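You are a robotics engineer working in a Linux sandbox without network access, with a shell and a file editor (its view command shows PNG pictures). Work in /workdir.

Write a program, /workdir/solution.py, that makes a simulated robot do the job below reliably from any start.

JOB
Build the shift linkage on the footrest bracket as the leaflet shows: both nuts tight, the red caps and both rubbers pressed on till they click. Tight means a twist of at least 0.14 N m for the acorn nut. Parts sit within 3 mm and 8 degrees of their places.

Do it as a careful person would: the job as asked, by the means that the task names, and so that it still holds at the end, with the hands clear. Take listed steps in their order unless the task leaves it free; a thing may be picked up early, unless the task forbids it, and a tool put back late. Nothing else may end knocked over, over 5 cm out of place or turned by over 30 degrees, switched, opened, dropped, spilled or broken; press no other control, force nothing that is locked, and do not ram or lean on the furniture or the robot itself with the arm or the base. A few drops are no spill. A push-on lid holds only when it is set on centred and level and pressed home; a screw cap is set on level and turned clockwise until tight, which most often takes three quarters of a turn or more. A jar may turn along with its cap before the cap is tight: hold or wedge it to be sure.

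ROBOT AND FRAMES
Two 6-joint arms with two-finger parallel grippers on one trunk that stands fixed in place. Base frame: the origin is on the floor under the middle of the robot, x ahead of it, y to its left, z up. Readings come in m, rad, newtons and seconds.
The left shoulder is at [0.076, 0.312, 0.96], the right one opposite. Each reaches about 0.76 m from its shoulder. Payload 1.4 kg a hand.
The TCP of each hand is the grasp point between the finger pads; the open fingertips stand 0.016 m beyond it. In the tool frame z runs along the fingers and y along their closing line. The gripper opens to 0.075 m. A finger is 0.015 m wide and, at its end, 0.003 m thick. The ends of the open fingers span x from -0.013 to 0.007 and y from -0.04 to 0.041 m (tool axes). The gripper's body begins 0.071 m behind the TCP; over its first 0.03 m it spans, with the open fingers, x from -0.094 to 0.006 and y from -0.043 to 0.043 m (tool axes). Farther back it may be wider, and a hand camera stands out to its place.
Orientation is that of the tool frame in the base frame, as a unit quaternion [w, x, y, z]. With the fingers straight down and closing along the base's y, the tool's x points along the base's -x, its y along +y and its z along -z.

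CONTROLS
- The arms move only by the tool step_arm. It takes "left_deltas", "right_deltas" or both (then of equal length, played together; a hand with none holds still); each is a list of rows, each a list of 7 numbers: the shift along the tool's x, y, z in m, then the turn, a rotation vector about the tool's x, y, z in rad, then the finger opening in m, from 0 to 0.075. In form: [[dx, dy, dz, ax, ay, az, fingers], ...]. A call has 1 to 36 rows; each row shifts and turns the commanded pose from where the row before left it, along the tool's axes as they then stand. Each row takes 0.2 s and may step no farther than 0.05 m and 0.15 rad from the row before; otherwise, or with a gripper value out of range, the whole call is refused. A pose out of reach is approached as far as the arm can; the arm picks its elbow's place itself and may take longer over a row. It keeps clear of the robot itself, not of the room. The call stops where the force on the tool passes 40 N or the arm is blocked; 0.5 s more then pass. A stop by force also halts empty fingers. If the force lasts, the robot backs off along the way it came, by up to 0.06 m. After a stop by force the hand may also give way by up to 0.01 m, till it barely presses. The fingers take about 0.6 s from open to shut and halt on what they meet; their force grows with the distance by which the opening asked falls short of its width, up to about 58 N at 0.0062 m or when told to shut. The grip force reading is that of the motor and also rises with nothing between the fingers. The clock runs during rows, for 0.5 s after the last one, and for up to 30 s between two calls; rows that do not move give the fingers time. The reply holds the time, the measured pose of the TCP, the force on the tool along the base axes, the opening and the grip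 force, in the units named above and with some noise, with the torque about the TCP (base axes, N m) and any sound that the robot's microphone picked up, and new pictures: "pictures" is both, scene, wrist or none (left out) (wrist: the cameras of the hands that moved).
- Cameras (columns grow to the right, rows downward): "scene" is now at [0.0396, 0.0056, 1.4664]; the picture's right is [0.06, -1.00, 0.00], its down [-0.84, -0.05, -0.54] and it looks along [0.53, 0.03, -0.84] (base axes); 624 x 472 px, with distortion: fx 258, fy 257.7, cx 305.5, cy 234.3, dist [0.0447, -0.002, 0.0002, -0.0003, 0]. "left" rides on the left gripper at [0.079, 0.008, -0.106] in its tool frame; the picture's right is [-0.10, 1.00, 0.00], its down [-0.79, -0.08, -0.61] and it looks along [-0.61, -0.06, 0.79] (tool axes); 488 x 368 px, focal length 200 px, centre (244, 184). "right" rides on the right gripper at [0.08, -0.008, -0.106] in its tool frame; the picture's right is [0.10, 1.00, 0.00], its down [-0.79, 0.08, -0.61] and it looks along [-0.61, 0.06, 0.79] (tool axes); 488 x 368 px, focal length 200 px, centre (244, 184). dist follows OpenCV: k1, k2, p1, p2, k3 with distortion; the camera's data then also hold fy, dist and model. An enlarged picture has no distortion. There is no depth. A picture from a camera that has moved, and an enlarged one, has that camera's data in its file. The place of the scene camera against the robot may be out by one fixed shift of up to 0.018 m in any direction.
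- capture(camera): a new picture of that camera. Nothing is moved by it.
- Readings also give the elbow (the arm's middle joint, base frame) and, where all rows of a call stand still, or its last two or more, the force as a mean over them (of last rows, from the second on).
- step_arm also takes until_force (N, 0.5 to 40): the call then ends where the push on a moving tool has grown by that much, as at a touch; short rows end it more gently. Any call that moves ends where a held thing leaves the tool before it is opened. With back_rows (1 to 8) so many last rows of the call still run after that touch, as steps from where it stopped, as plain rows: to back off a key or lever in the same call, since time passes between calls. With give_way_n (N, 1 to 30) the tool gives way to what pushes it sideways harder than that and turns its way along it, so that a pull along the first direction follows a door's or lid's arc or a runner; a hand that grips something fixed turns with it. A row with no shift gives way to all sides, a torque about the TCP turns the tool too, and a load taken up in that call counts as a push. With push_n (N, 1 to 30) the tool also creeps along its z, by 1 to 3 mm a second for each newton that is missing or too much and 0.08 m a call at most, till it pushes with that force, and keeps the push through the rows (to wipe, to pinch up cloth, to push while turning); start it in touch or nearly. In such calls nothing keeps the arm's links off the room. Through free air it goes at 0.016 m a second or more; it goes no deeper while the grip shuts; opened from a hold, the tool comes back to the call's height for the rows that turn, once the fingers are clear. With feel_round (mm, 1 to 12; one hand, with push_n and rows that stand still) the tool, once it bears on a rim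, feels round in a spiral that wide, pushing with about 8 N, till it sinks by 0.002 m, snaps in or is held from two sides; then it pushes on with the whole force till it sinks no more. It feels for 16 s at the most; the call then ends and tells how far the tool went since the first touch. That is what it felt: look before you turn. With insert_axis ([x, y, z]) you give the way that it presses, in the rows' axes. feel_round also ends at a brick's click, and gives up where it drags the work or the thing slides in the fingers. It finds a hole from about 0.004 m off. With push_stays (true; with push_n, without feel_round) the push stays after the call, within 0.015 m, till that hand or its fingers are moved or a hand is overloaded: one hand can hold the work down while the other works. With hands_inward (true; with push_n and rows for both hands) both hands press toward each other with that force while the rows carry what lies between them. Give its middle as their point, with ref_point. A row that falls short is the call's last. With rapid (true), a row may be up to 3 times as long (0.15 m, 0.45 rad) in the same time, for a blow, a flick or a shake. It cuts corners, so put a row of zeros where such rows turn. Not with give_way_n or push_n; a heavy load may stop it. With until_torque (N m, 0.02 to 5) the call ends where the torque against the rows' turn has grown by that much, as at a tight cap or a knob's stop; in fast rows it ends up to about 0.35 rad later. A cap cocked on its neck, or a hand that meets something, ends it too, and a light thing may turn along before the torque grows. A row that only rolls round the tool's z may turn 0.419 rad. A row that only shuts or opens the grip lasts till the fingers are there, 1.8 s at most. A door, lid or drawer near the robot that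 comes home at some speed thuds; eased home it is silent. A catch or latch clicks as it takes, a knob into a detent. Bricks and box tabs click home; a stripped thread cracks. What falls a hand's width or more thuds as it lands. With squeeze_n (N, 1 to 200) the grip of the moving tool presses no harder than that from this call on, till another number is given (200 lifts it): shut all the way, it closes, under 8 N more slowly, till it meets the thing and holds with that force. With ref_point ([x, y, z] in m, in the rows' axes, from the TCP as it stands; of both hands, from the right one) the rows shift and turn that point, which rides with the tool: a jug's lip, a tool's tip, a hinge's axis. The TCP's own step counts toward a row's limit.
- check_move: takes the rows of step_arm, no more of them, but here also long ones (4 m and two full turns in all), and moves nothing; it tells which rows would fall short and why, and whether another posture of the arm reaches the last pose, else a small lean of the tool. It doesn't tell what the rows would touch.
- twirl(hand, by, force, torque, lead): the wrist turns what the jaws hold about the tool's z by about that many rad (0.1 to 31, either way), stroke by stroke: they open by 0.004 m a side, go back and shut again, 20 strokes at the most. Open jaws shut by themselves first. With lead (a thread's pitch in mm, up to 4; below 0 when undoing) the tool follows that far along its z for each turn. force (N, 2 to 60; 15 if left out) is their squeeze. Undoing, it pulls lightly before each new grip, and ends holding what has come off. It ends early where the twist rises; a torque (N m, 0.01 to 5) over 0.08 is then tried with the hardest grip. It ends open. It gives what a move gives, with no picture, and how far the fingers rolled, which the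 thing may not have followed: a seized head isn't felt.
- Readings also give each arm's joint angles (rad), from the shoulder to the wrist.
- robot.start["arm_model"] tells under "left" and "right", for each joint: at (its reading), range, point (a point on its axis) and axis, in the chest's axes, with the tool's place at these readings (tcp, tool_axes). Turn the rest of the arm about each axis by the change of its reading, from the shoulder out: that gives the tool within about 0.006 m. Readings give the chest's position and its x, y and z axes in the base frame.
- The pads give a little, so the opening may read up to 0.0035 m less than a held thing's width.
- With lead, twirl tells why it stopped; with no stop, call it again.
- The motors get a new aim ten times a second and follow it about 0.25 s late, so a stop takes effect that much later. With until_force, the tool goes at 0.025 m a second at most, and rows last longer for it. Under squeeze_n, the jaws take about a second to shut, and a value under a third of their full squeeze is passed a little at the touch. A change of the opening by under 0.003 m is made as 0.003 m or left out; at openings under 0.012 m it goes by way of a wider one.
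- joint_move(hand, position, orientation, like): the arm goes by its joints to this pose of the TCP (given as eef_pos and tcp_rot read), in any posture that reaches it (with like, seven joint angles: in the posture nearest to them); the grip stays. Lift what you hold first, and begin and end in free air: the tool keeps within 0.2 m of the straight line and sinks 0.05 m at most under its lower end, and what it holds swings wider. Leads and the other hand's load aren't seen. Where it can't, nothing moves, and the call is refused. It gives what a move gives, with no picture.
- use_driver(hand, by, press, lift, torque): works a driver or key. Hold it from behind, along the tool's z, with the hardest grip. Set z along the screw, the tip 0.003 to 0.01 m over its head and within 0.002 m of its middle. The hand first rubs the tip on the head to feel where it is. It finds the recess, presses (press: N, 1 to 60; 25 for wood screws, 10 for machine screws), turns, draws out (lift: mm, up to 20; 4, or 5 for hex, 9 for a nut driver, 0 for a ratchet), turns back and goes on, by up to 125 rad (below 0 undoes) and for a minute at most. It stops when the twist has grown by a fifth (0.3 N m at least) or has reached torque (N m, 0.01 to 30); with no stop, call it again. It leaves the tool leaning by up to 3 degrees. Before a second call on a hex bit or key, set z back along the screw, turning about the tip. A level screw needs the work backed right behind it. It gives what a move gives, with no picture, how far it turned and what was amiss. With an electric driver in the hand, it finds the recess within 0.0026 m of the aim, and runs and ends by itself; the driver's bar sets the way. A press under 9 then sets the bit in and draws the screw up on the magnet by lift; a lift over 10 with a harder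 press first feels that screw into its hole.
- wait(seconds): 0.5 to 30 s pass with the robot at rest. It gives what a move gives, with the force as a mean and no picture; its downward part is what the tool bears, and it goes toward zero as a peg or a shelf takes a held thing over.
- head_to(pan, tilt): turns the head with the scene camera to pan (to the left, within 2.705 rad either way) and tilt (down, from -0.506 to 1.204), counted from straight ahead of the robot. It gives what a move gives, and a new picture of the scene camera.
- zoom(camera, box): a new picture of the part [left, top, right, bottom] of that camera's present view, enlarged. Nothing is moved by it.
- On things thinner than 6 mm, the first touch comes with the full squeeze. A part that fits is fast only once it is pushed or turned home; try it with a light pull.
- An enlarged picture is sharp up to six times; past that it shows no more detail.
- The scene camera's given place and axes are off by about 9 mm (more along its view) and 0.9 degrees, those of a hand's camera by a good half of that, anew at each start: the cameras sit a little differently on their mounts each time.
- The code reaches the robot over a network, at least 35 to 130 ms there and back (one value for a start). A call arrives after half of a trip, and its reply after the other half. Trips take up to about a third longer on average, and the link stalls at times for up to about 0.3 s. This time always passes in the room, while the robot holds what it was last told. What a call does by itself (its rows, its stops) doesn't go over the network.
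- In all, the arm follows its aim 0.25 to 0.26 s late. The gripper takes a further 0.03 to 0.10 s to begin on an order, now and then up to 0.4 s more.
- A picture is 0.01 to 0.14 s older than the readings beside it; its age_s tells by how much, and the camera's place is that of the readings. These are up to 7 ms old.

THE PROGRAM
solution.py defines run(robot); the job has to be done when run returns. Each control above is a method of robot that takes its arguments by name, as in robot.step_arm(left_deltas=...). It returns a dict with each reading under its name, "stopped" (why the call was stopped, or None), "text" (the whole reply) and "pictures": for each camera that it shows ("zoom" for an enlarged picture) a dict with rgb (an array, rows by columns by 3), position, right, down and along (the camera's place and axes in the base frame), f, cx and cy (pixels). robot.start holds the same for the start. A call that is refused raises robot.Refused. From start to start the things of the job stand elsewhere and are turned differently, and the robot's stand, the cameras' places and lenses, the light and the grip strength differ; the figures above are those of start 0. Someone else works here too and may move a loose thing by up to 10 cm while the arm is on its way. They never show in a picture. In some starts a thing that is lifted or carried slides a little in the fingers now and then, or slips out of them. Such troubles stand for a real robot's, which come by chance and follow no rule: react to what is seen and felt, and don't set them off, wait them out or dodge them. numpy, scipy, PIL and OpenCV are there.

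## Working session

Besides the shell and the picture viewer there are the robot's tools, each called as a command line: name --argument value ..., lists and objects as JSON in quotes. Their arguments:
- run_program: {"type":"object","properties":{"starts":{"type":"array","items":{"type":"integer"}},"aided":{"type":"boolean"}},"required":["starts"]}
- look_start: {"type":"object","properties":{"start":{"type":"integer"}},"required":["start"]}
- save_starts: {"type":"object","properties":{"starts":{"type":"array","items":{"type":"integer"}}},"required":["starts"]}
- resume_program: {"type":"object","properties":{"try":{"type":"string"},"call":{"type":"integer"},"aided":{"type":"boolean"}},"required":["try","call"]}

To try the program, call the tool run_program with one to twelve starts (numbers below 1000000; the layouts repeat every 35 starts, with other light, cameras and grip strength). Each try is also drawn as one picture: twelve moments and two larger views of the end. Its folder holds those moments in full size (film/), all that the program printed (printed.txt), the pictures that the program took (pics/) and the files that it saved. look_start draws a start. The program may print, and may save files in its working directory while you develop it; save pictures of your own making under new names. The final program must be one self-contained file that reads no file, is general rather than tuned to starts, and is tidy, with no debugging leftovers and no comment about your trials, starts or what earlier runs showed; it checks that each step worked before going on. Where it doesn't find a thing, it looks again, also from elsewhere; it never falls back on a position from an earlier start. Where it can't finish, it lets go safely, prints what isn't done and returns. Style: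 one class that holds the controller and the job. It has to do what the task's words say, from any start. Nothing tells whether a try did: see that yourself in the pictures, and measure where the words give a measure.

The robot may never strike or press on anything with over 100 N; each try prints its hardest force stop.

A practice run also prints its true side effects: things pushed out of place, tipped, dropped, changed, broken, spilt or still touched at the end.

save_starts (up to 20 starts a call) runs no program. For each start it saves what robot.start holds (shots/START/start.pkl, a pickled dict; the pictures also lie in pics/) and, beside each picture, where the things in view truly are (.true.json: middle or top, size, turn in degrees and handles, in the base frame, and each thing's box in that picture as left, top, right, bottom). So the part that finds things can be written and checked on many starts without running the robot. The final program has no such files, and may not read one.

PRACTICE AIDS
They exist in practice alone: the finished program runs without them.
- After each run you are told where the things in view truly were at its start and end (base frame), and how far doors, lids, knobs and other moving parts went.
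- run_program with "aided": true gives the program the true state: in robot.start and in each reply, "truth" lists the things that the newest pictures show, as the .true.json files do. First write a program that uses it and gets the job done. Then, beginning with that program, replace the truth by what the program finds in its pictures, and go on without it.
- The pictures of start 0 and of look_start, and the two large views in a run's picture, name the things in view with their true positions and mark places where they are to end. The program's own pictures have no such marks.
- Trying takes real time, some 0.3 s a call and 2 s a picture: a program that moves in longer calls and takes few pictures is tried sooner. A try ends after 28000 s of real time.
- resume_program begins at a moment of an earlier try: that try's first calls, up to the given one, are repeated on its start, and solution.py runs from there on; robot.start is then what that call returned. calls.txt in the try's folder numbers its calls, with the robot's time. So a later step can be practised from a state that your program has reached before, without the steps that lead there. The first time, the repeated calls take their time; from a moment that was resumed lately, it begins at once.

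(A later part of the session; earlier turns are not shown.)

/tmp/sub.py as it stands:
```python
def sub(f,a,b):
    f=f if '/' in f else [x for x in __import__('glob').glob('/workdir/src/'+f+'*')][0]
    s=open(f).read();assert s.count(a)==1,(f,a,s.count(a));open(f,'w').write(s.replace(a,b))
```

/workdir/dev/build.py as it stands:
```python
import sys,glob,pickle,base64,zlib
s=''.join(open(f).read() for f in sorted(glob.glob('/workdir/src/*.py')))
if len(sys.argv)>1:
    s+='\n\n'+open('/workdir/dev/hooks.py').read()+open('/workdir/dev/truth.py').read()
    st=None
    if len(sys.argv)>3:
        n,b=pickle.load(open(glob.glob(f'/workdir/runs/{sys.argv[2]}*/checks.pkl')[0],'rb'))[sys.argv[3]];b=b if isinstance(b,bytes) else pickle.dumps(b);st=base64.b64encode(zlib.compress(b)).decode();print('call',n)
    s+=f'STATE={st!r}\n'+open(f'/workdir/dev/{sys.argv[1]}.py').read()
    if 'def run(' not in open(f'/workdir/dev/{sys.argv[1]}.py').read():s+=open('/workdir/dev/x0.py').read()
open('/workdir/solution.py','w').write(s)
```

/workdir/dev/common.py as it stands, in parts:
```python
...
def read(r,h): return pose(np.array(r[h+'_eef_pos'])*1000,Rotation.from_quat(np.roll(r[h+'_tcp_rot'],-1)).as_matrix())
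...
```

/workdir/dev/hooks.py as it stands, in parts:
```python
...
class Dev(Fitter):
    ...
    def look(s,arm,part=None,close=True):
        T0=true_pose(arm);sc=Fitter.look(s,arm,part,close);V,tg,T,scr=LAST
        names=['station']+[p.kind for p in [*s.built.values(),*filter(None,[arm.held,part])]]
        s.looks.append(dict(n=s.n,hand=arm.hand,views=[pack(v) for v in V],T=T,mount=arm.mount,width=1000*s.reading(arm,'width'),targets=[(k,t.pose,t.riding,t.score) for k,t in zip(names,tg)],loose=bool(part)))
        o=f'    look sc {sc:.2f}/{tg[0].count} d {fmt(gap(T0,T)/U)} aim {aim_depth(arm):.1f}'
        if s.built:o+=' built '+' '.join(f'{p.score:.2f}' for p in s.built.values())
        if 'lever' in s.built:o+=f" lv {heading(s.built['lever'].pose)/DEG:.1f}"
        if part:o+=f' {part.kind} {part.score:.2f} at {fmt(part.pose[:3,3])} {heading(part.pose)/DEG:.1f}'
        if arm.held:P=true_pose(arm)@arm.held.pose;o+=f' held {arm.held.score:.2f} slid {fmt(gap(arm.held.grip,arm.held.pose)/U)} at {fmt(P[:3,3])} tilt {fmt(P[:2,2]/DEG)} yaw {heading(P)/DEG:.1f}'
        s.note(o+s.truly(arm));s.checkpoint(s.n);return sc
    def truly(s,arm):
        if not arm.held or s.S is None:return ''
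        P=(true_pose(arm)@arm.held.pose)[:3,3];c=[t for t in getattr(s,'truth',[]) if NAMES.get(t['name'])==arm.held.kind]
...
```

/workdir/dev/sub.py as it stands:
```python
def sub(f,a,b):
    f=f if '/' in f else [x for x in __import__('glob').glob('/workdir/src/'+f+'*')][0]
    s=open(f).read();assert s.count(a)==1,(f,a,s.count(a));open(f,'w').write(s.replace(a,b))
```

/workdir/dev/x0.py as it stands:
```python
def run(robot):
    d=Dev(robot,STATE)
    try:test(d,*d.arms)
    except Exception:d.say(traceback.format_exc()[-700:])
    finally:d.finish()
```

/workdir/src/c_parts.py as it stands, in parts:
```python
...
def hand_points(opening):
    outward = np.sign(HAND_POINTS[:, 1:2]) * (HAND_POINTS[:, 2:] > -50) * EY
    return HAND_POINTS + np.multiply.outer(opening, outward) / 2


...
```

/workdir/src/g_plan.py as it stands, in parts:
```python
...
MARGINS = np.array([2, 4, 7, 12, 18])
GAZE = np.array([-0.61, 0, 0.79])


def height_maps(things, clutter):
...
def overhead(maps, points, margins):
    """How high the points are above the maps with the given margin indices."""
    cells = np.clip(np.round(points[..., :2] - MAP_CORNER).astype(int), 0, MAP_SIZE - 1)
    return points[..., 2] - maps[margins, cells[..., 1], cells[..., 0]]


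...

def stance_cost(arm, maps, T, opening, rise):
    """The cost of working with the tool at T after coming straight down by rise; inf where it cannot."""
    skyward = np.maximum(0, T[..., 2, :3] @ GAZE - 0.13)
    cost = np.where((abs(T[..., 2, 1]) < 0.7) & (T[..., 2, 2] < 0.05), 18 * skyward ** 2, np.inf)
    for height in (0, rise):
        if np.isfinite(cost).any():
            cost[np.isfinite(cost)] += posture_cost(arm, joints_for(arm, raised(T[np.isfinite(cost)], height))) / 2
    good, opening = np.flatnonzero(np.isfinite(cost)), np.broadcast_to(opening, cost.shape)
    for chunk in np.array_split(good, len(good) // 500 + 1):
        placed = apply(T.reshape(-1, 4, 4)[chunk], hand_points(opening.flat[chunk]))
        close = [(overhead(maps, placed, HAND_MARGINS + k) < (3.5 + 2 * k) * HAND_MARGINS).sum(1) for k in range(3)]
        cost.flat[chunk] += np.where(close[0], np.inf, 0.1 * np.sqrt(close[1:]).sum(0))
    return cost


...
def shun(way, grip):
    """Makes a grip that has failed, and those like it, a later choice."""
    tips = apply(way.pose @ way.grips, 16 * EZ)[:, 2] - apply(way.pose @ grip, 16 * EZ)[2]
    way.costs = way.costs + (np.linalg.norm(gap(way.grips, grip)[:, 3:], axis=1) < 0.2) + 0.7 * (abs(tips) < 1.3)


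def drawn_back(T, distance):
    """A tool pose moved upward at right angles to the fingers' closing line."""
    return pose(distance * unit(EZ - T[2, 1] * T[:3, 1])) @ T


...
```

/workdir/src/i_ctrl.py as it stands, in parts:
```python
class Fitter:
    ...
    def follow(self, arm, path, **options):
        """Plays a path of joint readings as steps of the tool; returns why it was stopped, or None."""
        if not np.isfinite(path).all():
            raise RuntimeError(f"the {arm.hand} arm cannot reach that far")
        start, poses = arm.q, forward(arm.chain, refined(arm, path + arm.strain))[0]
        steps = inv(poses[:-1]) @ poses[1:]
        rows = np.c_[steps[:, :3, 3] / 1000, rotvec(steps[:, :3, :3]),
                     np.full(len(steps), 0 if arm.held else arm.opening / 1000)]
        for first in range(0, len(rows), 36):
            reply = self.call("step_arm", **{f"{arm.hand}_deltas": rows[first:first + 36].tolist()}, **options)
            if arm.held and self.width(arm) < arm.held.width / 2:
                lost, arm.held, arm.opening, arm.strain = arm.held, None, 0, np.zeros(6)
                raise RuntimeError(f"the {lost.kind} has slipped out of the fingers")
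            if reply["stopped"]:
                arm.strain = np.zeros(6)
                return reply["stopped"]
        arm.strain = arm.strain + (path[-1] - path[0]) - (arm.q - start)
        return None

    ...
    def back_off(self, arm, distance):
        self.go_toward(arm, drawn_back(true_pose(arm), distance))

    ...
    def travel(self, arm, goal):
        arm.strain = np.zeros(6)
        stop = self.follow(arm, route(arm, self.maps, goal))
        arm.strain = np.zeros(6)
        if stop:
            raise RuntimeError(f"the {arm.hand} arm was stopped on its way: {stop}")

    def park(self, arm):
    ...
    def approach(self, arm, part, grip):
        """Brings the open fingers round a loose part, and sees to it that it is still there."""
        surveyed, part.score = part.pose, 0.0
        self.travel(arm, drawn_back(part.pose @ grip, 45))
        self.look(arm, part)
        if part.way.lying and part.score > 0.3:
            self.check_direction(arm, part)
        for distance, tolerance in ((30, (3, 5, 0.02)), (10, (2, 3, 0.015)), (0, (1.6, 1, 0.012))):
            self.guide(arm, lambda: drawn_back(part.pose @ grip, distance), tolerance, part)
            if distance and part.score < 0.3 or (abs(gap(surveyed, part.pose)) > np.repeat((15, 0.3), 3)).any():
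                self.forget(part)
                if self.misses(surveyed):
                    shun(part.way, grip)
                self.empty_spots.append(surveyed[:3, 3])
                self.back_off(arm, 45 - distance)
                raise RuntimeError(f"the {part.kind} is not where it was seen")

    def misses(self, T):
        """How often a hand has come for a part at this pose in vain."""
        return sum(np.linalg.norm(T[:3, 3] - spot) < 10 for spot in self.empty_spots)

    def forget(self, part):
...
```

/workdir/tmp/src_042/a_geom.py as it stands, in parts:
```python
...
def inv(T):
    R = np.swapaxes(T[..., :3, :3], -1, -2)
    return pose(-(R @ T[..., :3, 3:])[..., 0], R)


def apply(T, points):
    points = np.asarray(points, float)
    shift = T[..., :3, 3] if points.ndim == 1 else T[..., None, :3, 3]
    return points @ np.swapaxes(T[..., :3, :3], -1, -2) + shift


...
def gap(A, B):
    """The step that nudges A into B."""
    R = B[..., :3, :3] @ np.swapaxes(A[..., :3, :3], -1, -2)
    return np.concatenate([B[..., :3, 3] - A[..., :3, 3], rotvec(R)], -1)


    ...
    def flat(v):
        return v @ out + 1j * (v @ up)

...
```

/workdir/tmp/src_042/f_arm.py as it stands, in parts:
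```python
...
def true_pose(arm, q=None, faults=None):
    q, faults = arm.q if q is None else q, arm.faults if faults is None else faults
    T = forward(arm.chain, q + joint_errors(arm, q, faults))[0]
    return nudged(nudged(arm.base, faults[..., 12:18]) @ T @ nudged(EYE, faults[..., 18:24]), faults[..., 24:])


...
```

```bash
cd /workdir; cp -r src tmp/src_043; cat > tmp/e1.py <<'E'
exec(open('/workdir/dev/sub.py').read())
sub('g_','''def stance_cost(''','''def crowding(arm, points):
    """The cost of bringing the hand's points near the robot's trunk and shoulder."""
    x, y, _ = np.moveaxis(apply(inv(arm.base), points), -1, 0)
    distance = np.hypot(x - 30, np.maximum(y * arm.side - 300, 0)).min(-1)
    return (np.maximum(0, 190 - distance) / 15) ** 2


def stance_cost(''')
sub('g_','''        placed = apply(T.reshape(-1, 4, 4)[chunk], hand_points(opening.flat[chunk]))
''','''        tools = T.reshape(-1, 4, 4)[chunk]
        placed = apply(tools, hand_points(opening.flat[chunk]))
''')
sub('g_','''        cost.flat[chunk] += np.where(close[0], np.inf, 0.1 * np.sqrt(close[1:]).sum(0))
''','''        blind = (overhead(maps, apply(tools, SIGHT_LINE), 1) < 3).any(1)
        cost.flat[chunk] += np.where(close[0], np.inf, 0.1 * np.sqrt(close[1:]).sum(0) + blind + crowding(arm, placed))
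''')
sub('g_','''GAZE = np.array([-0.61, 0, 0.79])
''','''GAZE = np.array([-0.61, 0, 0.79])
SIGHT_LINE = np.linspace([80, 0, -106], [0, 0, 12], 15)[4:12]
''')
sub('i_','''        for first in range(0, len(rows), 36):
''','''        reached = True
        for first in range(0, len(rows), 36):
''')
sub('i_','''        arm.strain = arm.strain + (path[-1] - path[0]) - (arm.q - start)
''','''            reached &= "out of reach" not in reply["text"]
        arm.strain = (arm.strain + (path[-1] - path[0]) - (arm.q - start)) * reached
''')
sub('i_','''        if stop:
            raise RuntimeError(f"the {arm.hand} arm was stopped on its way: {stop}")
''','''        if stop or np.linalg.norm(gap(true_pose(arm), goal)[:3]) > 40:
            raise RuntimeError(f"the {arm.hand} arm was stopped on its way: {stop or 'out of reach'}")
''')
sub('i_','''                raise RuntimeError(f"the {part.kind} is not where it was seen")
''','''                raise RuntimeError(f"the {part.kind} is not where it was seen")
            if np.linalg.norm(gap(true_pose(arm), drawn_back(part.pose @ grip, distance))[:3]) > 12:
                shun(part.way, grip)
                self.back_off(arm, 45 - distance)
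                raise RuntimeError(f"the hand does not get to the {part.kind}")
''')
sub('i_','''        if part:
            camera = start @ arm.mount
''','''        if part:
            screens += [(other.shape, inv(start) @ other.pose, 0.15) for other in self.loose
                        if other is not part and np.linalg.norm(gap(other.pose, part.pose)[:3]) < 130]
            camera = start @ arm.mount
''')
E
python3 tmp/e1.py; cat dev/n2.py; (OMP_NUM_THREADS=1 python3 dev/n2.py 0 > tmp/n0.txt 2>&1 &  OMP_NUM_THREADS=1 python3 dev/n2.py 1 > tmp/n1.txt 2>&1; wait); cat tmp/n0.txt tmp/n1.txt | cut -c1-200
```

```text
exec(open('/workdir/dev/common.py').read());src('c_parts','e_find','f_arm','g_plan','h_steps')
class Dev:pass
exec(open('/workdir/dev/truth.py').read())
for n in range(int(sys.argv[1]),20,2):
    st=pickle.load(open(f'/workdir/shots/{n}/start.pkl','rb'));th=json.load(open(glob.glob(f'/workdir/shots/{n}/pics/*scene.true.json')[0]))['things']
    S=station_of({'truth':th});arms=[make_arm(h,make_chain(st['arm_model'][h],np.array(st['chest position']))) for h in HANDS]
    for a in arms:a.base=pose(-S)
    parts=truth_parts(th,S);t0=time.time()
    clutter=np.full(MAP_SIZE[::-1],MAT_LEVEL,np.int16);clutter[:]=np.clip((np.arange(720)-260-230)*1.75,-4,270)
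    built={};out=[]
    for step in STEPS:
      seat=(built[step.on].pose if step.on else EYE)@step.seat;o=step.kind[:3]+':'
      for _ in range(3):
        mine=[p for p in parts if p.kind==step.kind]
        if not mine:o+='??';break
        part=min(mine,key=lambda p:np.linalg.norm(p.pose[:2,3]-seat[:2,3]))
        maps=height_maps([(STATION,EYE)]+[(p.shape,p.pose) for p in parts+list(built.values()) if p is not part],clutter)
        try:pl=plan_step(arms,maps,part,step,seat);pl.part=part
        except RuntimeError:o+='--';break
        a=pl.arm;lean=np.arctan2(-pl.place[2,0],-pl.place[2,2])/DEG;o+=f'{a.hand[0]}{pl.cost:.1f}/{lean:.0f}'
        try:
            a.q=a.parked;a.held=None;a.opening=pl.opening;route(a,maps,raised(pl.pick,45));o+='.'
            a.q=joints_for(a,raised(pl.pick,20));a.held=make_part(step.kind,inv(pl.place)@pl.goal);a.opening=pl.width
            route(a,height_maps([(STATION,EYE)]+[(p.shape,p.pose) for p in parts+list(built.values()) if p is not pl.part],clutter),raised(pl.place,step.rise if pl.way is None else 30));o+='.'
            a.q=joints_for(a,pl.place);a.held=None;route(a,maps,true_pose(a,a.parked))
        except RuntimeError:o+='NOWAY'
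        if pl.way is None:parts=[x for x in parts if x is not pl.part];break
        pl.part.pose,pl.part.way=pl.goal,pl.way
      built[step.name]=make_part(step.kind,seat);out.append(o.replace('..',''))
    print(n,S[:2],' '.join(out),round(time.time()-t0,1),flush=True)
0 [515.  80.] bus:l0.3/20 lev:l0.4/30 was:l0.0/0 arm:r0.9/30 nut:l0.3/10 nut:r0.7/20 rod:l1.7/10 cap:l0.7/45 cap:r0.1/-10 peg:r1.8/0r0.5/60 toe:r0.0/10r0.8/60 20.3
2 [465. 130.] bus:l0.2/0 lev:l0.4/30 was:l0.0/0 arm:r0.1/20 nut:l0.2/0 nut:r0.6/20 rod:l0.4/-10 cap:l0.6/38 cap:r0.6/30 peg:r1.2/60 toe:r2.9/70 1.5
4 [515.  80.] bus:l0.3/20 lev:l0.4/30 was:l0.0/0 arm:r0.0/10r0.2/20 nut:l0.6/10 nut:r0.7/20 rod:l1.7/10 cap:r0.8/38 cap:?? peg:r0.4/30r0.5/60 toe:r0.6/-10r0.8/60 21.9
6 [515.  30.] bus:l0.3/-20 lev:l0.4/30 was:l0.1/-10 arm:r0.1/20 nut:l0.8/20 nut:r1.6/20 rod:l2.4/10 cap:l1.0/45 cap:r0.0/0 peg:r1.9/60 toe:r0.8/45r0.8/60 14.4
8 [515.  80.] bus:l0.3/20 lev:l0.4/38 was:l0.0/0 arm:r0.0/0r0.2/20 nut:r0.1/20l0.3/10 nut:?? rod:l1.7/10 cap:l0.4/30 cap:r0.1/-10 peg:r0.1/10r0.5/60 toe:r0.1/20r0.9/60 21.5
10 [465.  80.] bus:l0.2/0 lev:l0.4/30 was:l0.0/0 arm:r0.1/20 nut:l0.0/0 nut:r0.3/10 rod:l0.8/0 cap:r0.3/30 cap:l0.3/30 peg:r0.5/0l0.3/-60 toe:r0.0/10r0.4/60 23.0
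12 [465. 130.] bus:l0.3/0 lev:l0.0/10l0.4/30 was:l0.0/0 arm:r0.6/20 nut:l0.0/0 nut:r0.6/20 rod:l0.4/-10 cap:l0.6/38 cap:r0.0/0 peg:r0.5/10l0.2/-70 toe:r1.3/45r0.8/60 22.3
14 [465.  80.] bus:l0.2/0 lev:l1.2/38 was:l0.0/0 arm:r0.1/20 nut:l0.1/0 nut:r0.3/10 rod:l0.8/0 cap:l0.5/30 cap:r0.0/0 peg:r0.3/20l0.3/-60 toe:r0.6/45 8.2
16 [465. 180.] bus:l0.2/0 lev:l0.4/-10 was:l0.0/0 arm:l0.0/0 nut:l0.0/0 nut:l1.2/30 rod:l0.2/-10 cap:l0.4/38 cap:?? peg:l0.3/-60 toe:r0.3/30r1.3/60 17.5
18 [465.  80.] bus:l0.2/0 lev:l0.4/30 was:l0.0/0 arm:r0.1/20 nut:l0.0/0 nut:r0.3/10 rod:l0.8/0 cap:l0.2/20 cap:r0.1/-10 peg:r0.4/30l0.3/-70 toe:r1.0/-10r0.4/60 24.6
1 [415.  80.] bus:l0.2/0 lev:l0.2/-10 was:l0.0/0 arm:r0.6/-10 nut:l0.1/-10 nut:r0.0/0 rod:l0.4/-10 cap:l0.0/0 cap:r0.0/0 peg:r0.5/0l0.2/-70 toe:r1.5/-20r0.3/60 25.8
3 [465.  80.] bus:l0.2/0 lev:l0.4/30 was:l0.0/0 arm:r1.2/38 nut:l0.0/0 nut:r1.0/20 rod:l0.8/0 cap:l0.5/30 cap:r0.0/0 peg:r0.0/0l0.3/-60 toe:r0.0/10r0.4/60 22.1
5 [415. 130.] bus:l0.2/0 lev:l0.1/-10 was:l0.0/0 arm:l0.3/20 nut:l0.0/0 nut:r0.6/20 rod:l0.1/-10 cap:l0.1/20 cap:r0.0/0 peg:r0.1/20l0.1/-70 toe:l1.4/-45 9.2
7 [415.  80.] bus:l0.2/0 lev:l0.2/-10 was:l0.0/0 arm:r0.0/0 nut:l0.0/0 nut:r0.0/0 rod:l0.4/-10 cap:l0.0/0 cap:r0.0/0 peg:r0.1/10l0.3/-70 toe:r0.6/60 7.9
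9 [515.  30.] bus:l0.3/-20 lev:l0.4/30 was:l0.1/-10 arm:r0.1/20 nut:l1.6/20 nut:r2.9/30 rod:l2.4/10 cap:l0.9/45 cap:r0.2/0 peg:r2.7/80 toe:r1.5/45r1.0/60 13.9
11 [465. 180.] bus:l0.2/0 lev:l0.2/20l0.3/-10 was:l0.0/0 arm:r0.3/30 nut:l0.2/0 nut:r1.4/30 rod:l0.2/-10 cap:l0.3/30 cap:r0.4/30 peg:r2.4/70 toe:l0.5/38r1.2/60 16.4
13 [415.  80.] bus:l0.2/0 lev:l0.2/-10 was:l0.0/0 arm:r0.1/0 nut:l0.0/0 nut:r0.0/0 rod:l0.4/-10 cap:r0.1/20 cap:?? peg:r0.7/45 toe:r0.5/-10r0.3/60 16.9
15 [465. -20.] bus:l0.3/-10 lev:l0.1/10l0.4/30 was:l0.0/0 arm:r0.5/0 nut:l0.3/10 nut:r1.9/20 rod:l2.2/20 cap:l0.4/30 cap:r0.4/30 peg:r2.7/70 toe:r1.9/-45 1.9
17 [515.  30.] bus:l0.3/-20 lev:l0.1/20l0.4/30 was:l0.1/-10 arm:r0.6/45 nut:l1.2/10 nut:r0.7/20 rod:l2.4/10 cap:r0.3/30 cap:?? peg:r1.7/70 toe:r1.9/45r1.0/60 13.4
19 [465. -20.] bus:l0.3/-10 lev:l0.0/10l0.4/30 was:l0.0/0 arm:r0.0/0 nut:l0.4/10 nut:r1.4/10 rod:l2.2/20 cap:l0.5/38 cap:r0.2/10 peg:r0.5/10r0.4/60 toe:r1.4/60 8.3
```

```bash
cd /workdir; python3 dev/build.py r1
```

```text
(no output)
```

run_program --starts '[4,6,8,9,12,13,14,15]' --aided true

```text
start 4: the program ran to its end; ended at 1447 s after 1223 calls; force stops 1, the hardest at 47 N; side effects: none; picture: runs/045_start4/film.png
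truly, at the start (base frame, m): pivot bushing middle [0.412, 0.253, 0.752], turned -70.0 degrees; shift lever middle [0.576, 0.347, 0.768], turned -98.0 degrees; thrust washer middle [0.44, 0.335, 0.759], turned -90.0 degrees; shift arm middle [0.534, -0.153, 0.76], turned 113.0 degrees; shift rod middle [0.635, 0.07, 0.764], turned -90.0 degrees; acorn nut middle [0.541, 0.251, 0.753], turned 63.0 degrees; acorn nut middle [0.398, -0.266, 0.749], turned -85.0 degrees; rod retaining cap middle [0.554, -0.238, 0.751], turned -89.0 degrees; small toe rubber middle [0.413, -0.139, 0.754], turned -178.0 degrees; large foot peg rubber middle [0.609, -0.21, 0.76], turned 83.0 degrees; washer rest middle [0.44, 0.335, 0.751], turned -90.0 degrees; lock spring middle [0.487, -0.46, 0.756], turned -90.0 degrees; adjuster nut middle [0.486, -0.38, 0.752], turned -90.0 degrees; release parts board middle [0.523, -0.45, 0.75], turned -90.0 degrees; outer release ramp middle [0.543, -0.505, 0.752], turned -90.0 degrees; inner release ramp middle [0.547, -0.406, 0.752], turned 65.0 degrees
truly, at the end (base frame, m): shift lever middle [0.525, 0.11, 0.798], turned -88.0 degrees; thrust washer middle [0.51, 0.12, 0.787], turned -65.0 degrees; shift arm middle [0.492, -0.021, 0.786], turned -88.0 degrees; shift rod middle [0.498, 0.03, 0.791], turned -98.0 degrees; acorn nut middle [0.511, 0.12, 0.798], turned -38.0 degrees; acorn nut middle [0.51, -0.02, 0.798], turned -99.0 degrees; rod retaining cap middle [0.699, 0.328, 0.747], turned 138.0 degrees; rod retaining cap middle [0.554, -0.238, 0.751], turned -89.0 degrees; small toe rubber middle [0.413, -0.139, 0.754], turned -178.0 degrees; large foot peg rubber middle [0.609, -0.21, 0.76], turned 83.0 degrees; lock spring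 middle [0.487, -0.46, 0.756], turned -90.0 degrees; washer rest middle [0.44, 0.334, 0.751], turned -90.0 degrees; adjuster nut middle [0.486, -0.38, 0.752], turned -90.0 degrees; release parts board middle [0.523, -0.45, 0.75], turned -90.0 degrees; outer release ramp middle [0.543, -0.505, 0.752], turned -90.0 degrees; inner release ramp middle [0.547, -0.406, 0.752], turned 65.0 degrees
240 washer: the fingers did not shut on the washer
333 shift arm: the arm has slipped out of the fingers
998 rod: an eye of the rod has missed its pin
1152 rod: an eye of the rod has missed its pin
1153 rod: the left arm was stopped on its way: stopped in row 14 (left hand): the force on the tool passed its limit at 47 N (the readings are from after the stop); the commanded pose is now the measured one
1167 rod: no grip brings the rod to its place
1175 rod: no grip brings the rod to its place
1183 rod: no grip brings the rod to its place
1191 rod: no grip brings the rod to its place
1199 rod: no grip brings the rod to its place
1207 rod: no grip brings the rod to its place
1215 rod: no grip brings the rod to its place
1223 rod: no grip brings the rod to its place
1223 the rod is given up
1223 Not done: rod, lever's cap, shift arm's cap, peg rubber, toe rubber
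2989s real 258s cpu

start 6: the program ran to its end; ended at 1423 s after 1224 calls; force stops 0; side effects: none; picture: runs/045_start6/film.png
truly, at the start (base frame, m): pivot bushing middle [0.444, 0.342, 0.752], turned -16.0 degrees; shift lever middle [0.562, 0.271, 0.768], turned -105.0 degrees; thrust washer middle [0.44, 0.285, 0.759], turned -90.0 degrees; shift arm middle [0.483, -0.159, 0.76], turned 1.0 degrees; shift rod middle [0.635, 0.02, 0.764], turned -90.0 degrees; acorn nut middle [0.475, 0.192, 0.753], turned 123.0 degrees; acorn nut middle [0.461, -0.317, 0.749], turned -27.0 degrees; rod retaining cap middle [0.704, 0.196, 0.747], turned -164.0 degrees; rod retaining cap middle [0.515, -0.343, 0.747], turned -32.0 degrees; small toe rubber middle [0.663, -0.154, 0.754], turned 122.0 degrees; large foot peg rubber middle [0.645, -0.252, 0.76], turned -30.0 degrees; washer rest middle [0.44, 0.285, 0.751], turned -90.0 degrees; adjuster nut middle [0.486, -0.43, 0.752], turned -90.0 degrees; footrest bracket middle [0.515, 0.03, 0.797], turned -90.0 degrees; blue job tray middle [0.54, 0.03, 0.746], turned -90.0 degrees; inner release ramp middle [0.547, -0.456, 0.752], turned 65.0 degrees
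truly, at the end (base frame, m): shift lever middle [0.513, 0.053, 0.798], turned -134.0 degrees; thrust washer middle [0.51, 0.07, 0.787], turned -167.0 degrees; shift arm middle [0.491, -0.071, 0.786], turned -89.0 degrees; shift rod middle [0.619, 0.009, 0.752], turned -95.0 degrees; acorn nut middle [0.51, 0.07, 0.798], turned 112.0 degrees; acorn nut middle [0.51, -0.07, 0.798], turned -39.0 degrees; rod retaining cap middle [0.704, 0.196, 0.747], turned -164.0 degrees; rod retaining cap middle [0.515, -0.343, 0.747], turned -32.0 degrees; small toe rubber middle [0.663, -0.154, 0.754], turned 122.0 degrees; large foot peg rubber middle [0.645, -0.253, 0.76], turned -31.0 degrees; lock spring middle [0.487, -0.51, 0.756], turned -90.0 degrees; adjuster nut middle [0.486, -0.43, 0.752], turned -90.0 degrees; washer rest middle [0.44, 0.285, 0.751], turned -89.0 degrees; release parts board middle [0.523, -0.5, 0.75], turned -90.0 degrees; outer release ramp middle [0.543, -0.555, 0.752], turned -90.0 degrees; inner release ramp middle [0.547, -0.456, 0.752], turned 65.0 degrees
951 rod: an eye of the rod has missed its pin
1141 rod: an eye of the rod has missed its pin
1142 rod: the left arm was stopped on its way: out of reach
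1148 rod: the left arm was stopped on its way: out of reach
1176 rod: no grip brings the rod to its place
1184 rod: no grip brings the rod to its place
1192 rod: no grip brings the rod to its place
1200 rod: no grip brings the rod to its place
1208 rod: no grip brings the rod to its place
1216 rod: no grip brings the rod to its place
1224 rod: no grip brings the rod to its place
1224 the rod is given up
1224 Not done: rod, lever's cap, shift arm's cap, peg rubber, toe rubber
2869s real 253s cpu

start 8: the program ran to its end; ended at 1384 s after 1210 calls; force stops 0; side effects: none; picture: runs/045_start8/film.png
truly, at the start (base frame, m): pivot bushing middle [0.44, 0.27, 0.752], turned -90.0 degrees; shift lever middle [0.545, 0.379, 0.768], turned -53.0 degrees; thrust washer middle [0.44, 0.335, 0.759], turned -90.0 degrees; shift arm middle [0.432, -0.132, 0.76], turned 124.0 degrees; shift rod middle [0.635, 0.07, 0.764], turned -90.0 degrees; acorn nut middle [0.541, -0.194, 0.753], turned 120.0 degrees; rod retaining cap middle [0.64, 0.25, 0.751], turned -90.0 degrees; rod retaining cap middle [0.444, -0.266, 0.747], turned -89.0 degrees; small toe rubber middle [0.542, -0.136, 0.754], turned 93.0 degrees; large foot peg rubber middle [0.533, -0.303, 0.756], turned 107.0 degrees; footrest bracket middle [0.515, 0.08, 0.797], turned -90.0 degrees; lock spring middle [0.487, -0.46, 0.756], turned -90.0 degrees; blue job tray middle [0.54, 0.08, 0.746], turned -90.0 degrees; adjuster nut middle [0.486, -0.38, 0.752], turned -90.0 degrees; washer rest middle [0.44, 0.335, 0.751], turned -90.0 degrees; release parts board middle [0.523, -0.45, 0.75], turned -90.0 degrees
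truly, at the end (base frame, m): shift lever middle [0.529, 0.116, 0.798], turned -68.0 degrees; thrust washer middle [0.51, 0.119, 0.787], turned -120.0 degrees; shift arm middle [0.492, -0.021, 0.786], turned -88.0 degrees; shift rod middle [0.619, 0.092, 0.748], turned -78.0 degrees; acorn nut middle [0.511, 0.12, 0.798], turned 142.0 degrees; acorn nut middle [0.51, -0.02, 0.798], turned 140.0 degrees; rod retaining cap middle [0.641, 0.25, 0.751], turned -90.0 degrees; rod retaining cap middle [0.444, -0.266, 0.747], turned -89.0 degrees; small toe rubber middle [0.542, -0.136, 0.754], turned 93.0 degrees; large foot peg rubber middle [0.533, -0.303, 0.756], turned 107.0 degrees; lock spring middle [0.487, -0.46, 0.756], turned -90.0 degrees; washer rest middle [0.441, 0.335, 0.751], turned -90.0 degrees; adjuster nut middle [0.486, -0.38, 0.752], turned -90.0 degrees; release parts board middle [0.523, -0.45, 0.75], turned -90.0 degrees; outer release ramp middle [0.543, -0.505, 0.752], turned -90.0 degrees; inner release ramp middle [0.547, -0.406, 0.752], turned 65.0 degrees
344 shift arm: the left arm finds no free way
1131 rod: an eye of the rod has missed its pin
1132 rod: the left arm was stopped on its way: out of reach
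1146 rod: no grip brings the rod to its place
1154 rod: no grip brings the rod to its place
1162 rod: no grip brings the rod to its place
1170 rod: no grip brings the rod to its place
1178 rod: no grip brings the rod to its place
1186 rod: no grip brings the rod to its place
1194 rod: no grip brings the rod to its place
1202 rod: no grip brings the rod to its place
1210 rod: no grip brings the rod to its place
1210 the rod is given up
1210 Not done: rod, lever's cap, shift arm's cap, peg rubber, toe rubber
2782s real 254s cpu

start 9: the program ran to its end; ended at 901 s after 764 calls; force stops 0; side effects: none; picture: runs/045_start9/film.png
truly, at the start (base frame, m): pivot bushing middle [0.433, 0.198, 0.752], turned 26.0 degrees; shift lever middle [0.578, 0.293, 0.768], turned -138.0 degrees; thrust washer middle [0.44, 0.285, 0.759], turned -90.0 degrees; shift arm middle [0.501, -0.169, 0.76], turned -98.0 degrees; shift rod middle [0.635, 0.02, 0.764], turned -90.0 degrees; acorn nut middle [0.564, 0.192, 0.753], turned 114.0 degrees; acorn nut middle [0.661, -0.251, 0.753], turned 68.0 degrees; rod retaining cap middle [0.702, 0.225, 0.747], turned -159.0 degrees; rod retaining cap middle [0.401, -0.309, 0.747], turned -136.0 degrees; small toe rubber middle [0.636, -0.153, 0.754], turned -173.0 degrees; large foot peg rubber middle [0.474, -0.343, 0.756], turned 106.0 degrees; washer rest middle [0.44, 0.285, 0.751], turned -90.0 degrees; adjuster nut middle [0.486, -0.43, 0.752], turned -90.0 degrees; footrest bracket middle [0.515, 0.03, 0.797], turned -90.0 degrees; blue job tray middle [0.54, 0.03, 0.746], turned -90.0 degrees; inner release ramp middle [0.547, -0.456, 0.752], turned 65.0 degrees
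truly, at the end (base frame, m): shift lever middle [0.525, 0.06, 0.798], turned -88.0 degrees; thrust washer middle [0.51, 0.07, 0.787], turned 128.0 degrees; shift arm middle [0.492, -0.07, 0.786], turned -90.0 degrees; shift rod middle [0.635, 0.02, 0.764], turned -90.0 degrees; acorn nut middle [0.51, 0.07, 0.798], turned 22.0 degrees; acorn nut middle [0.661, -0.251, 0.753], turned 71.0 degrees; rod retaining cap middle [0.702, 0.225, 0.747], turned -159.0 degrees; rod retaining cap middle [0.401, -0.309, 0.747], turned -136.0 degrees; small toe rubber middle [0.636, -0.153, 0.754], turned -173.0 degrees; large foot peg rubber middle [0.474, -0.343, 0.756], turned 106.0 degrees; lock spring middle [0.487, -0.51, 0.756], turned -90.0 degrees; adjuster nut middle [0.486, -0.43, 0.752], turned -90.0 degrees; washer rest middle [0.44, 0.285, 0.751], turned -90.0 degrees; release parts board middle [0.523, -0.5, 0.75], turned -90.0 degrees; outer release ramp middle [0.543, -0.555, 0.752], turned -90.0 degrees; inner release ramp middle [0.547, -0.456, 0.752], turned 65.0 degrees
74 bushing: the bushing has slipped out of the fingers
655 shaft nut: the nut is not where it was seen
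699 shaft nut: the nut is not where it was seen
708 shaft nut: no grip brings the nut to its place
716 shaft nut: no grip brings the nut to its place
724 shaft nut: no grip brings the nut to its place
732 shaft nut: no grip brings the nut to its place
740 shaft nut: no grip brings the nut to its place
748 shaft nut: no grip brings the nut to its place
756 shaft nut: no grip brings the nut to its place
764 shaft nut: no grip brings the nut to its place
764 the shaft nut is given up
764 Not done: shaft nut, rod, lever's cap, shift arm's cap, peg rubber, toe rubber
1535s real 191s cpu

start 12: the program ran to its end; ended at 271 s after 260 calls; force stops 0; side effects: none; picture: runs/045_start12/film.png
truly, at the start (base frame, m): pivot bushing middle [0.325, 0.397, 0.748], turned -38.0 degrees; shift lever middle [0.505, 0.411, 0.768], turned 125.0 degrees; thrust washer middle [0.39, 0.385, 0.759], turned -90.0 degrees; shift arm middle [0.497, -0.069, 0.76], turned 58.0 degrees; shift rod middle [0.585, 0.12, 0.764], turned -90.0 degrees; acorn nut middle [0.45, 0.32, 0.753], turned -90.0 degrees; acorn nut middle [0.457, -0.257, 0.749], turned -7.0 degrees; rod retaining cap middle [0.653, 0.346, 0.747], turned -125.0 degrees; rod retaining cap middle [0.512, -0.227, 0.747], turned 107.0 degrees; small toe rubber middle [0.616, -0.079, 0.755], turned 141.0 degrees; large foot peg rubber middle [0.479, -0.179, 0.76], turned 95.0 degrees; lock spring middle [0.437, -0.41, 0.756], turned -90.0 degrees; adjuster nut middle [0.436, -0.33, 0.752], turned -90.0 degrees; release parts board middle [0.473, -0.4, 0.75], turned -90.0 degrees; outer release ramp middle [0.493, -0.455, 0.752], turned -90.0 degrees; inner release ramp middle [0.497, -0.356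, 0.752], turned 65.0 degrees
truly, at the end (base frame, m): pivot bushing middle [0.46, 0.17, 0.778], turned -127.0 degrees; shift lever middle [0.54, 0.291, 0.757], turned 108.0 degrees; thrust washer middle [0.39, 0.385, 0.759], turned -90.0 degrees; shift arm middle [0.497, -0.069, 0.76], turned 58.0 degrees; shift rod middle [0.585, 0.12, 0.764], turned -90.0 degrees; acorn nut middle [0.45, 0.32, 0.753], turned -90.0 degrees; acorn nut middle [0.457, -0.257, 0.749], turned -7.0 degrees; rod retaining cap middle [0.653, 0.346, 0.747], turned -125.0 degrees; rod retaining cap middle [0.512, -0.227, 0.747], turned 107.0 degrees; small toe rubber middle [0.616, -0.079, 0.755], turned 141.0 degrees; large foot peg rubber middle [0.479, -0.179, 0.76], turned 95.0 degrees; washer rest middle [0.39, 0.385, 0.751], turned -90.0 degrees; lock spring middle [0.437, -0.41, 0.756], turned -90.0 degrees; outer release ramp middle [0.493, -0.455, 0.752], turned -90.0 degrees; adjuster nut middle [0.436, -0.33, 0.752], turned -90.0 degrees; release parts board middle [0.473, -0.4, 0.75], turned -90.0 degrees
195 lever: the lever has slipped out of the fingers
204 lever: no grip brings the lever to its place
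212 lever: no grip brings the lever to its place
220 lever: no grip brings the lever to its place
228 lever: no grip brings the lever to its place
236 lever: no grip brings the lever to its place
244 lever: no grip brings the lever to its place
252 lever: no grip brings the lever to its place
260 lever: no grip brings the lever to its place
260 the lever is given up
260 Not done: lever, washer, shift arm, pivot nut, shaft nut, rod, lever's cap, shift arm's cap, peg rubber, toe rubber
462s real 98s cpu

start 13: the program ran to its end; ended at 787 s after 681 calls; force stops 0; side effects: none; picture: runs/045_start13/film.png
truly, at the start (base frame, m): pivot bushing middle [0.308, 0.259, 0.752], turned 74.0 degrees; shift lever middle [0.462, 0.321, 0.768], turned -105.0 degrees; thrust washer middle [0.34, 0.335, 0.759], turned -90.0 degrees; shift arm middle [0.522, -0.095, 0.76], turned 67.0 degrees; shift rod middle [0.535, 0.07, 0.764], turned -90.0 degrees; acorn nut middle [0.4, 0.27, 0.753], turned -90.0 degrees; acorn nut middle [0.359, -0.27, 0.749], turned 172.0 degrees; rod retaining cap middle [0.427, -0.19, 0.751], turned 154.0 degrees; small toe rubber middle [0.575, -0.156, 0.754], turned -176.0 degrees; large foot peg rubber middle [0.568, -0.228, 0.787], turned 90.0 degrees; footrest bracket middle [0.415, 0.08, 0.797], turned -90.0 degrees; lock spring middle [0.387, -0.46, 0.756], turned -90.0 degrees; adjuster nut middle [0.386, -0.38, 0.752], turned -90.0 degrees; blue job tray middle [0.44, 0.08, 0.746], turned -90.0 degrees; release parts board middle [0.423, -0.45, 0.75], turned -90.0 degrees; outer release ramp middle [0.443, -0.505, 0.752], turned -90.0 degrees
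truly, at the end (base frame, m): pivot bushing middle [0.41, 0.12, 0.778], turned 4.0 degrees; shift lever middle [0.427, 0.116, 0.798], turned -69.0 degrees; thrust washer middle [0.41, 0.12, 0.787], turned 81.0 degrees; shift arm middle [0.392, -0.02, 0.786], turned -90.0 degrees; shift rod middle [0.535, 0.07, 0.764], turned -90.0 degrees; acorn nut middle [0.4, 0.27, 0.753], turned -90.0 degrees; acorn nut middle [0.41, 0.12, 0.798], turned 156.0 degrees; rod retaining cap middle [0.579, 0.241, 0.751], turned 13.0 degrees; small toe rubber middle [0.575, -0.156, 0.754], turned -176.0 degrees; large foot peg rubber middle [0.568, -0.229, 0.787], turned 90.0 degrees; footrest bracket middle [0.415, 0.08, 0.797], turned -90.0 degrees; blue job tray middle [0.44, 0.08, 0.746], turned -90.0 degrees; rod rest middle [0.535, 0.07, 0.752], turned -90.0 degrees; washer rest middle [0.34, 0.335, 0.751], turned -90.0 degrees; leaflet middle [0.775, 0.042, 0.873], turned -88.0 degrees; yellow cloth middle [0.666, 0.392, 0.763], its own corners [[0.632, 0.489, 0.741], [0.717, 0.391, 0.741], [0.637, 0.279, 0.741], [0.663, 0.313, 0.759]], 18% lying open
421 pivot nut: the nut is not where it was seen
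681 shaft nut: the right arm finds no free way
681 shaft nut: the right arm finds no free way
681 shaft nut: the right arm finds no free way
681 shaft nut: the right arm finds no free way
681 shaft nut: the right arm finds no free way
681 shaft nut: the right arm finds no free way
681 shaft nut: the right arm finds no free way
681 shaft nut: the right arm finds no free way
681 shaft nut: the right arm finds no free way
681 shaft nut: the right arm finds no free way
681 the shaft nut is given up
681 the right arm finds no free way
681 Not done: shaft nut, rod, lever's cap, shift arm's cap, peg rubber, toe rubber
1644s real 136s cpu

start 14: the program ran to its end; ended at 1597 s after 1487 calls; force stops 0; side effects: none; picture: runs/045_start14/film.png
truly, at the start (base frame, m): pivot bushing middle [0.321, 0.287, 0.748], turned 18.0 degrees; shift lever middle [0.507, 0.377, 0.768], turned -70.0 degrees; thrust washer middle [0.39, 0.335, 0.759], turned -90.0 degrees; shift arm middle [0.479, -0.139, 0.76], turned -92.0 degrees; shift rod middle [0.585, 0.07, 0.764], turned -90.0 degrees; acorn nut middle [0.513, 0.246, 0.753], turned 177.0 degrees; acorn nut middle [0.444, -0.289, 0.749], turned -16.0 degrees; rod retaining cap middle [0.626, 0.248, 0.751], turned -168.0 degrees; rod retaining cap middle [0.435, -0.187, 0.751], turned -128.0 degrees; small toe rubber middle [0.57, -0.11, 0.765], turned -90.0 degrees; large foot peg rubber middle [0.574, -0.213, 0.76], turned -96.0 degrees; washer rest middle [0.39, 0.335, 0.751], turned -90.0 degrees; footrest bracket middle [0.465, 0.08, 0.797], turned -90.0 degrees; blue job tray middle [0.49, 0.08, 0.746], turned -90.0 degrees; lock spring middle [0.437, -0.46, 0.756], turned -90.0 degrees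; adjuster nut middle [0.436, -0.38, 0.752], turned -90.0 degrees
truly, at the end (base frame, m): shift lever middle [0.475, 0.11, 0.798], turned -89.0 degrees; thrust washer middle [0.46, 0.121, 0.787], turned 111.0 degrees; shift arm middle [0.442, -0.02, 0.786], turned -89.0 degrees; shift rod middle [0.415, 0.05, 0.79], turned -90.0 degrees; acorn nut middle [0.46, 0.12, 0.798], turned 84.0 degrees; acorn nut middle [0.46, -0.02, 0.798], turned 96.0 degrees; rod retaining cap middle [0.415, 0.119, 0.802], turned -170.0 degrees; rod retaining cap middle [0.415, -0.021, 0.801], turned -25.0 degrees; small toe rubber middle [0.536, 0.091, 0.806], turned -58.0 degrees; large foot peg rubber middle [0.486, 0.18, 0.814], turned 122.0 degrees; lock spring middle [0.437, -0.46, 0.756], turned -90.0 degrees; washer rest middle [0.39, 0.335, 0.751], turned -90.0 degrees; adjuster nut middle [0.436, -0.38, 0.752], turned -90.0 degrees; release parts board middle [0.473, -0.45, 0.75], turned -90.0 degrees; outer release ramp middle [0.493, -0.505, 0.752], turned -90.0 degrees; inner release ramp middle [0.497, -0.406, 0.752], turned 65.0 degrees
288 shift arm: the arm is not where it was seen
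1487 The shift linkage is built.
3140s real 287s cpu

start 15: the program ran to its end; ended at 9 s after 20 calls; force stops 0; side effects: none; picture: runs/045_start15/film.png
truly, at the start (base frame, m): pivot bushing middle [0.374, 0.183, 0.752], turned 115.0 degrees; shift lever middle [0.527, 0.252, 0.768], turned 106.0 degrees; thrust washer middle [0.39, 0.235, 0.759], turned -90.0 degrees; shift arm middle [0.374, -0.217, 0.76], turned 53.0 degrees; shift rod middle [0.585, -0.03, 0.764], turned -90.0 degrees; acorn nut middle [0.429, 0.163, 0.753], turned -94.0 degrees; acorn nut middle [0.551, -0.335, 0.753], turned -17.0 degrees; rod retaining cap middle [0.625, 0.197, 0.751], turned -111.0 degrees; rod retaining cap middle [0.59, -0.368, 0.747], turned -169.0 degrees; small toe rubber middle [0.522, -0.245, 0.754], turned -120.0 degrees; large foot peg rubber middle [0.6, -0.274, 0.76], turned 166.0 degrees; adjuster nut middle [0.436, -0.48, 0.752], turned -90.0 degrees; lock spring middle [0.437, -0.56, 0.756], turned -90.0 degrees; washer rest middle [0.39, 0.235, 0.751], turned -90.0 degrees; release parts board middle [0.473, -0.55, 0.75], turned -90.0 degrees; inner release ramp middle [0.497, -0.506, 0.752], turned 65.0 degrees
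truly, at the end (base frame, m): pivot bushing middle [0.374, 0.183, 0.752], turned 115.0 degrees; shift lever middle [0.527, 0.252, 0.768], turned 106.0 degrees; thrust washer middle [0.39, 0.235, 0.759], turned -90.0 degrees; shift arm middle [0.374, -0.217, 0.76], turned 53.0 degrees; shift rod middle [0.585, -0.03, 0.764], turned -90.0 degrees; acorn nut middle [0.429, 0.163, 0.753], turned -94.0 degrees; acorn nut middle [0.551, -0.335, 0.753], turned -17.0 degrees; rod retaining cap middle [0.625, 0.197, 0.751], turned -111.0 degrees; rod retaining cap middle [0.59, -0.368, 0.747], turned -169.0 degrees; small toe rubber middle [0.522, -0.245, 0.754], turned -120.0 degrees; large foot peg rubber middle [0.6, -0.274, 0.76], turned 166.0 degrees; adjuster nut middle [0.436, -0.48, 0.752], turned -90.0 degrees; lock spring middle [0.437, -0.56, 0.756], turned -90.0 degrees; release parts board middle [0.473, -0.55, 0.75], turned -90.0 degrees; inner release ramp middle [0.497, -0.506, 0.752], turned 65.0 degrees; outer release ramp middle [0.493, -0.605, 0.752], turned -90.0 degrees
20 epare()
    ~~~~~~~~~~~~^^
  File "solution.py", line 1976, in prepare
    if s.head is None:Fitter.prepare(s)
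                      ~~~~~~~~~~~~~~^^^
  File "solution.py", line 1873, in prepare
    self.survey()
    ~~~~~~~~~~~^^
  File "solution.py", line 1979, in survey
    T=truth_parts(list(s.things.values()),s.S) if s.things else []
      ~~~~~~~~~~~^^^^^^^^^^^^^^^^^^^^^^^^^^^^^
  File "solution.py", line 2000, in truth_parts
    R[:3,3]=np.array(t['centre'])*1000-S-R[:3,:3]@mid
            ~~~~~~~~~~~~~~~~~~~~~~~~~~^~
TypeError: unsupported operand type(s) for -: 'float' and 'NoneType'

70s real 19s cpu
```

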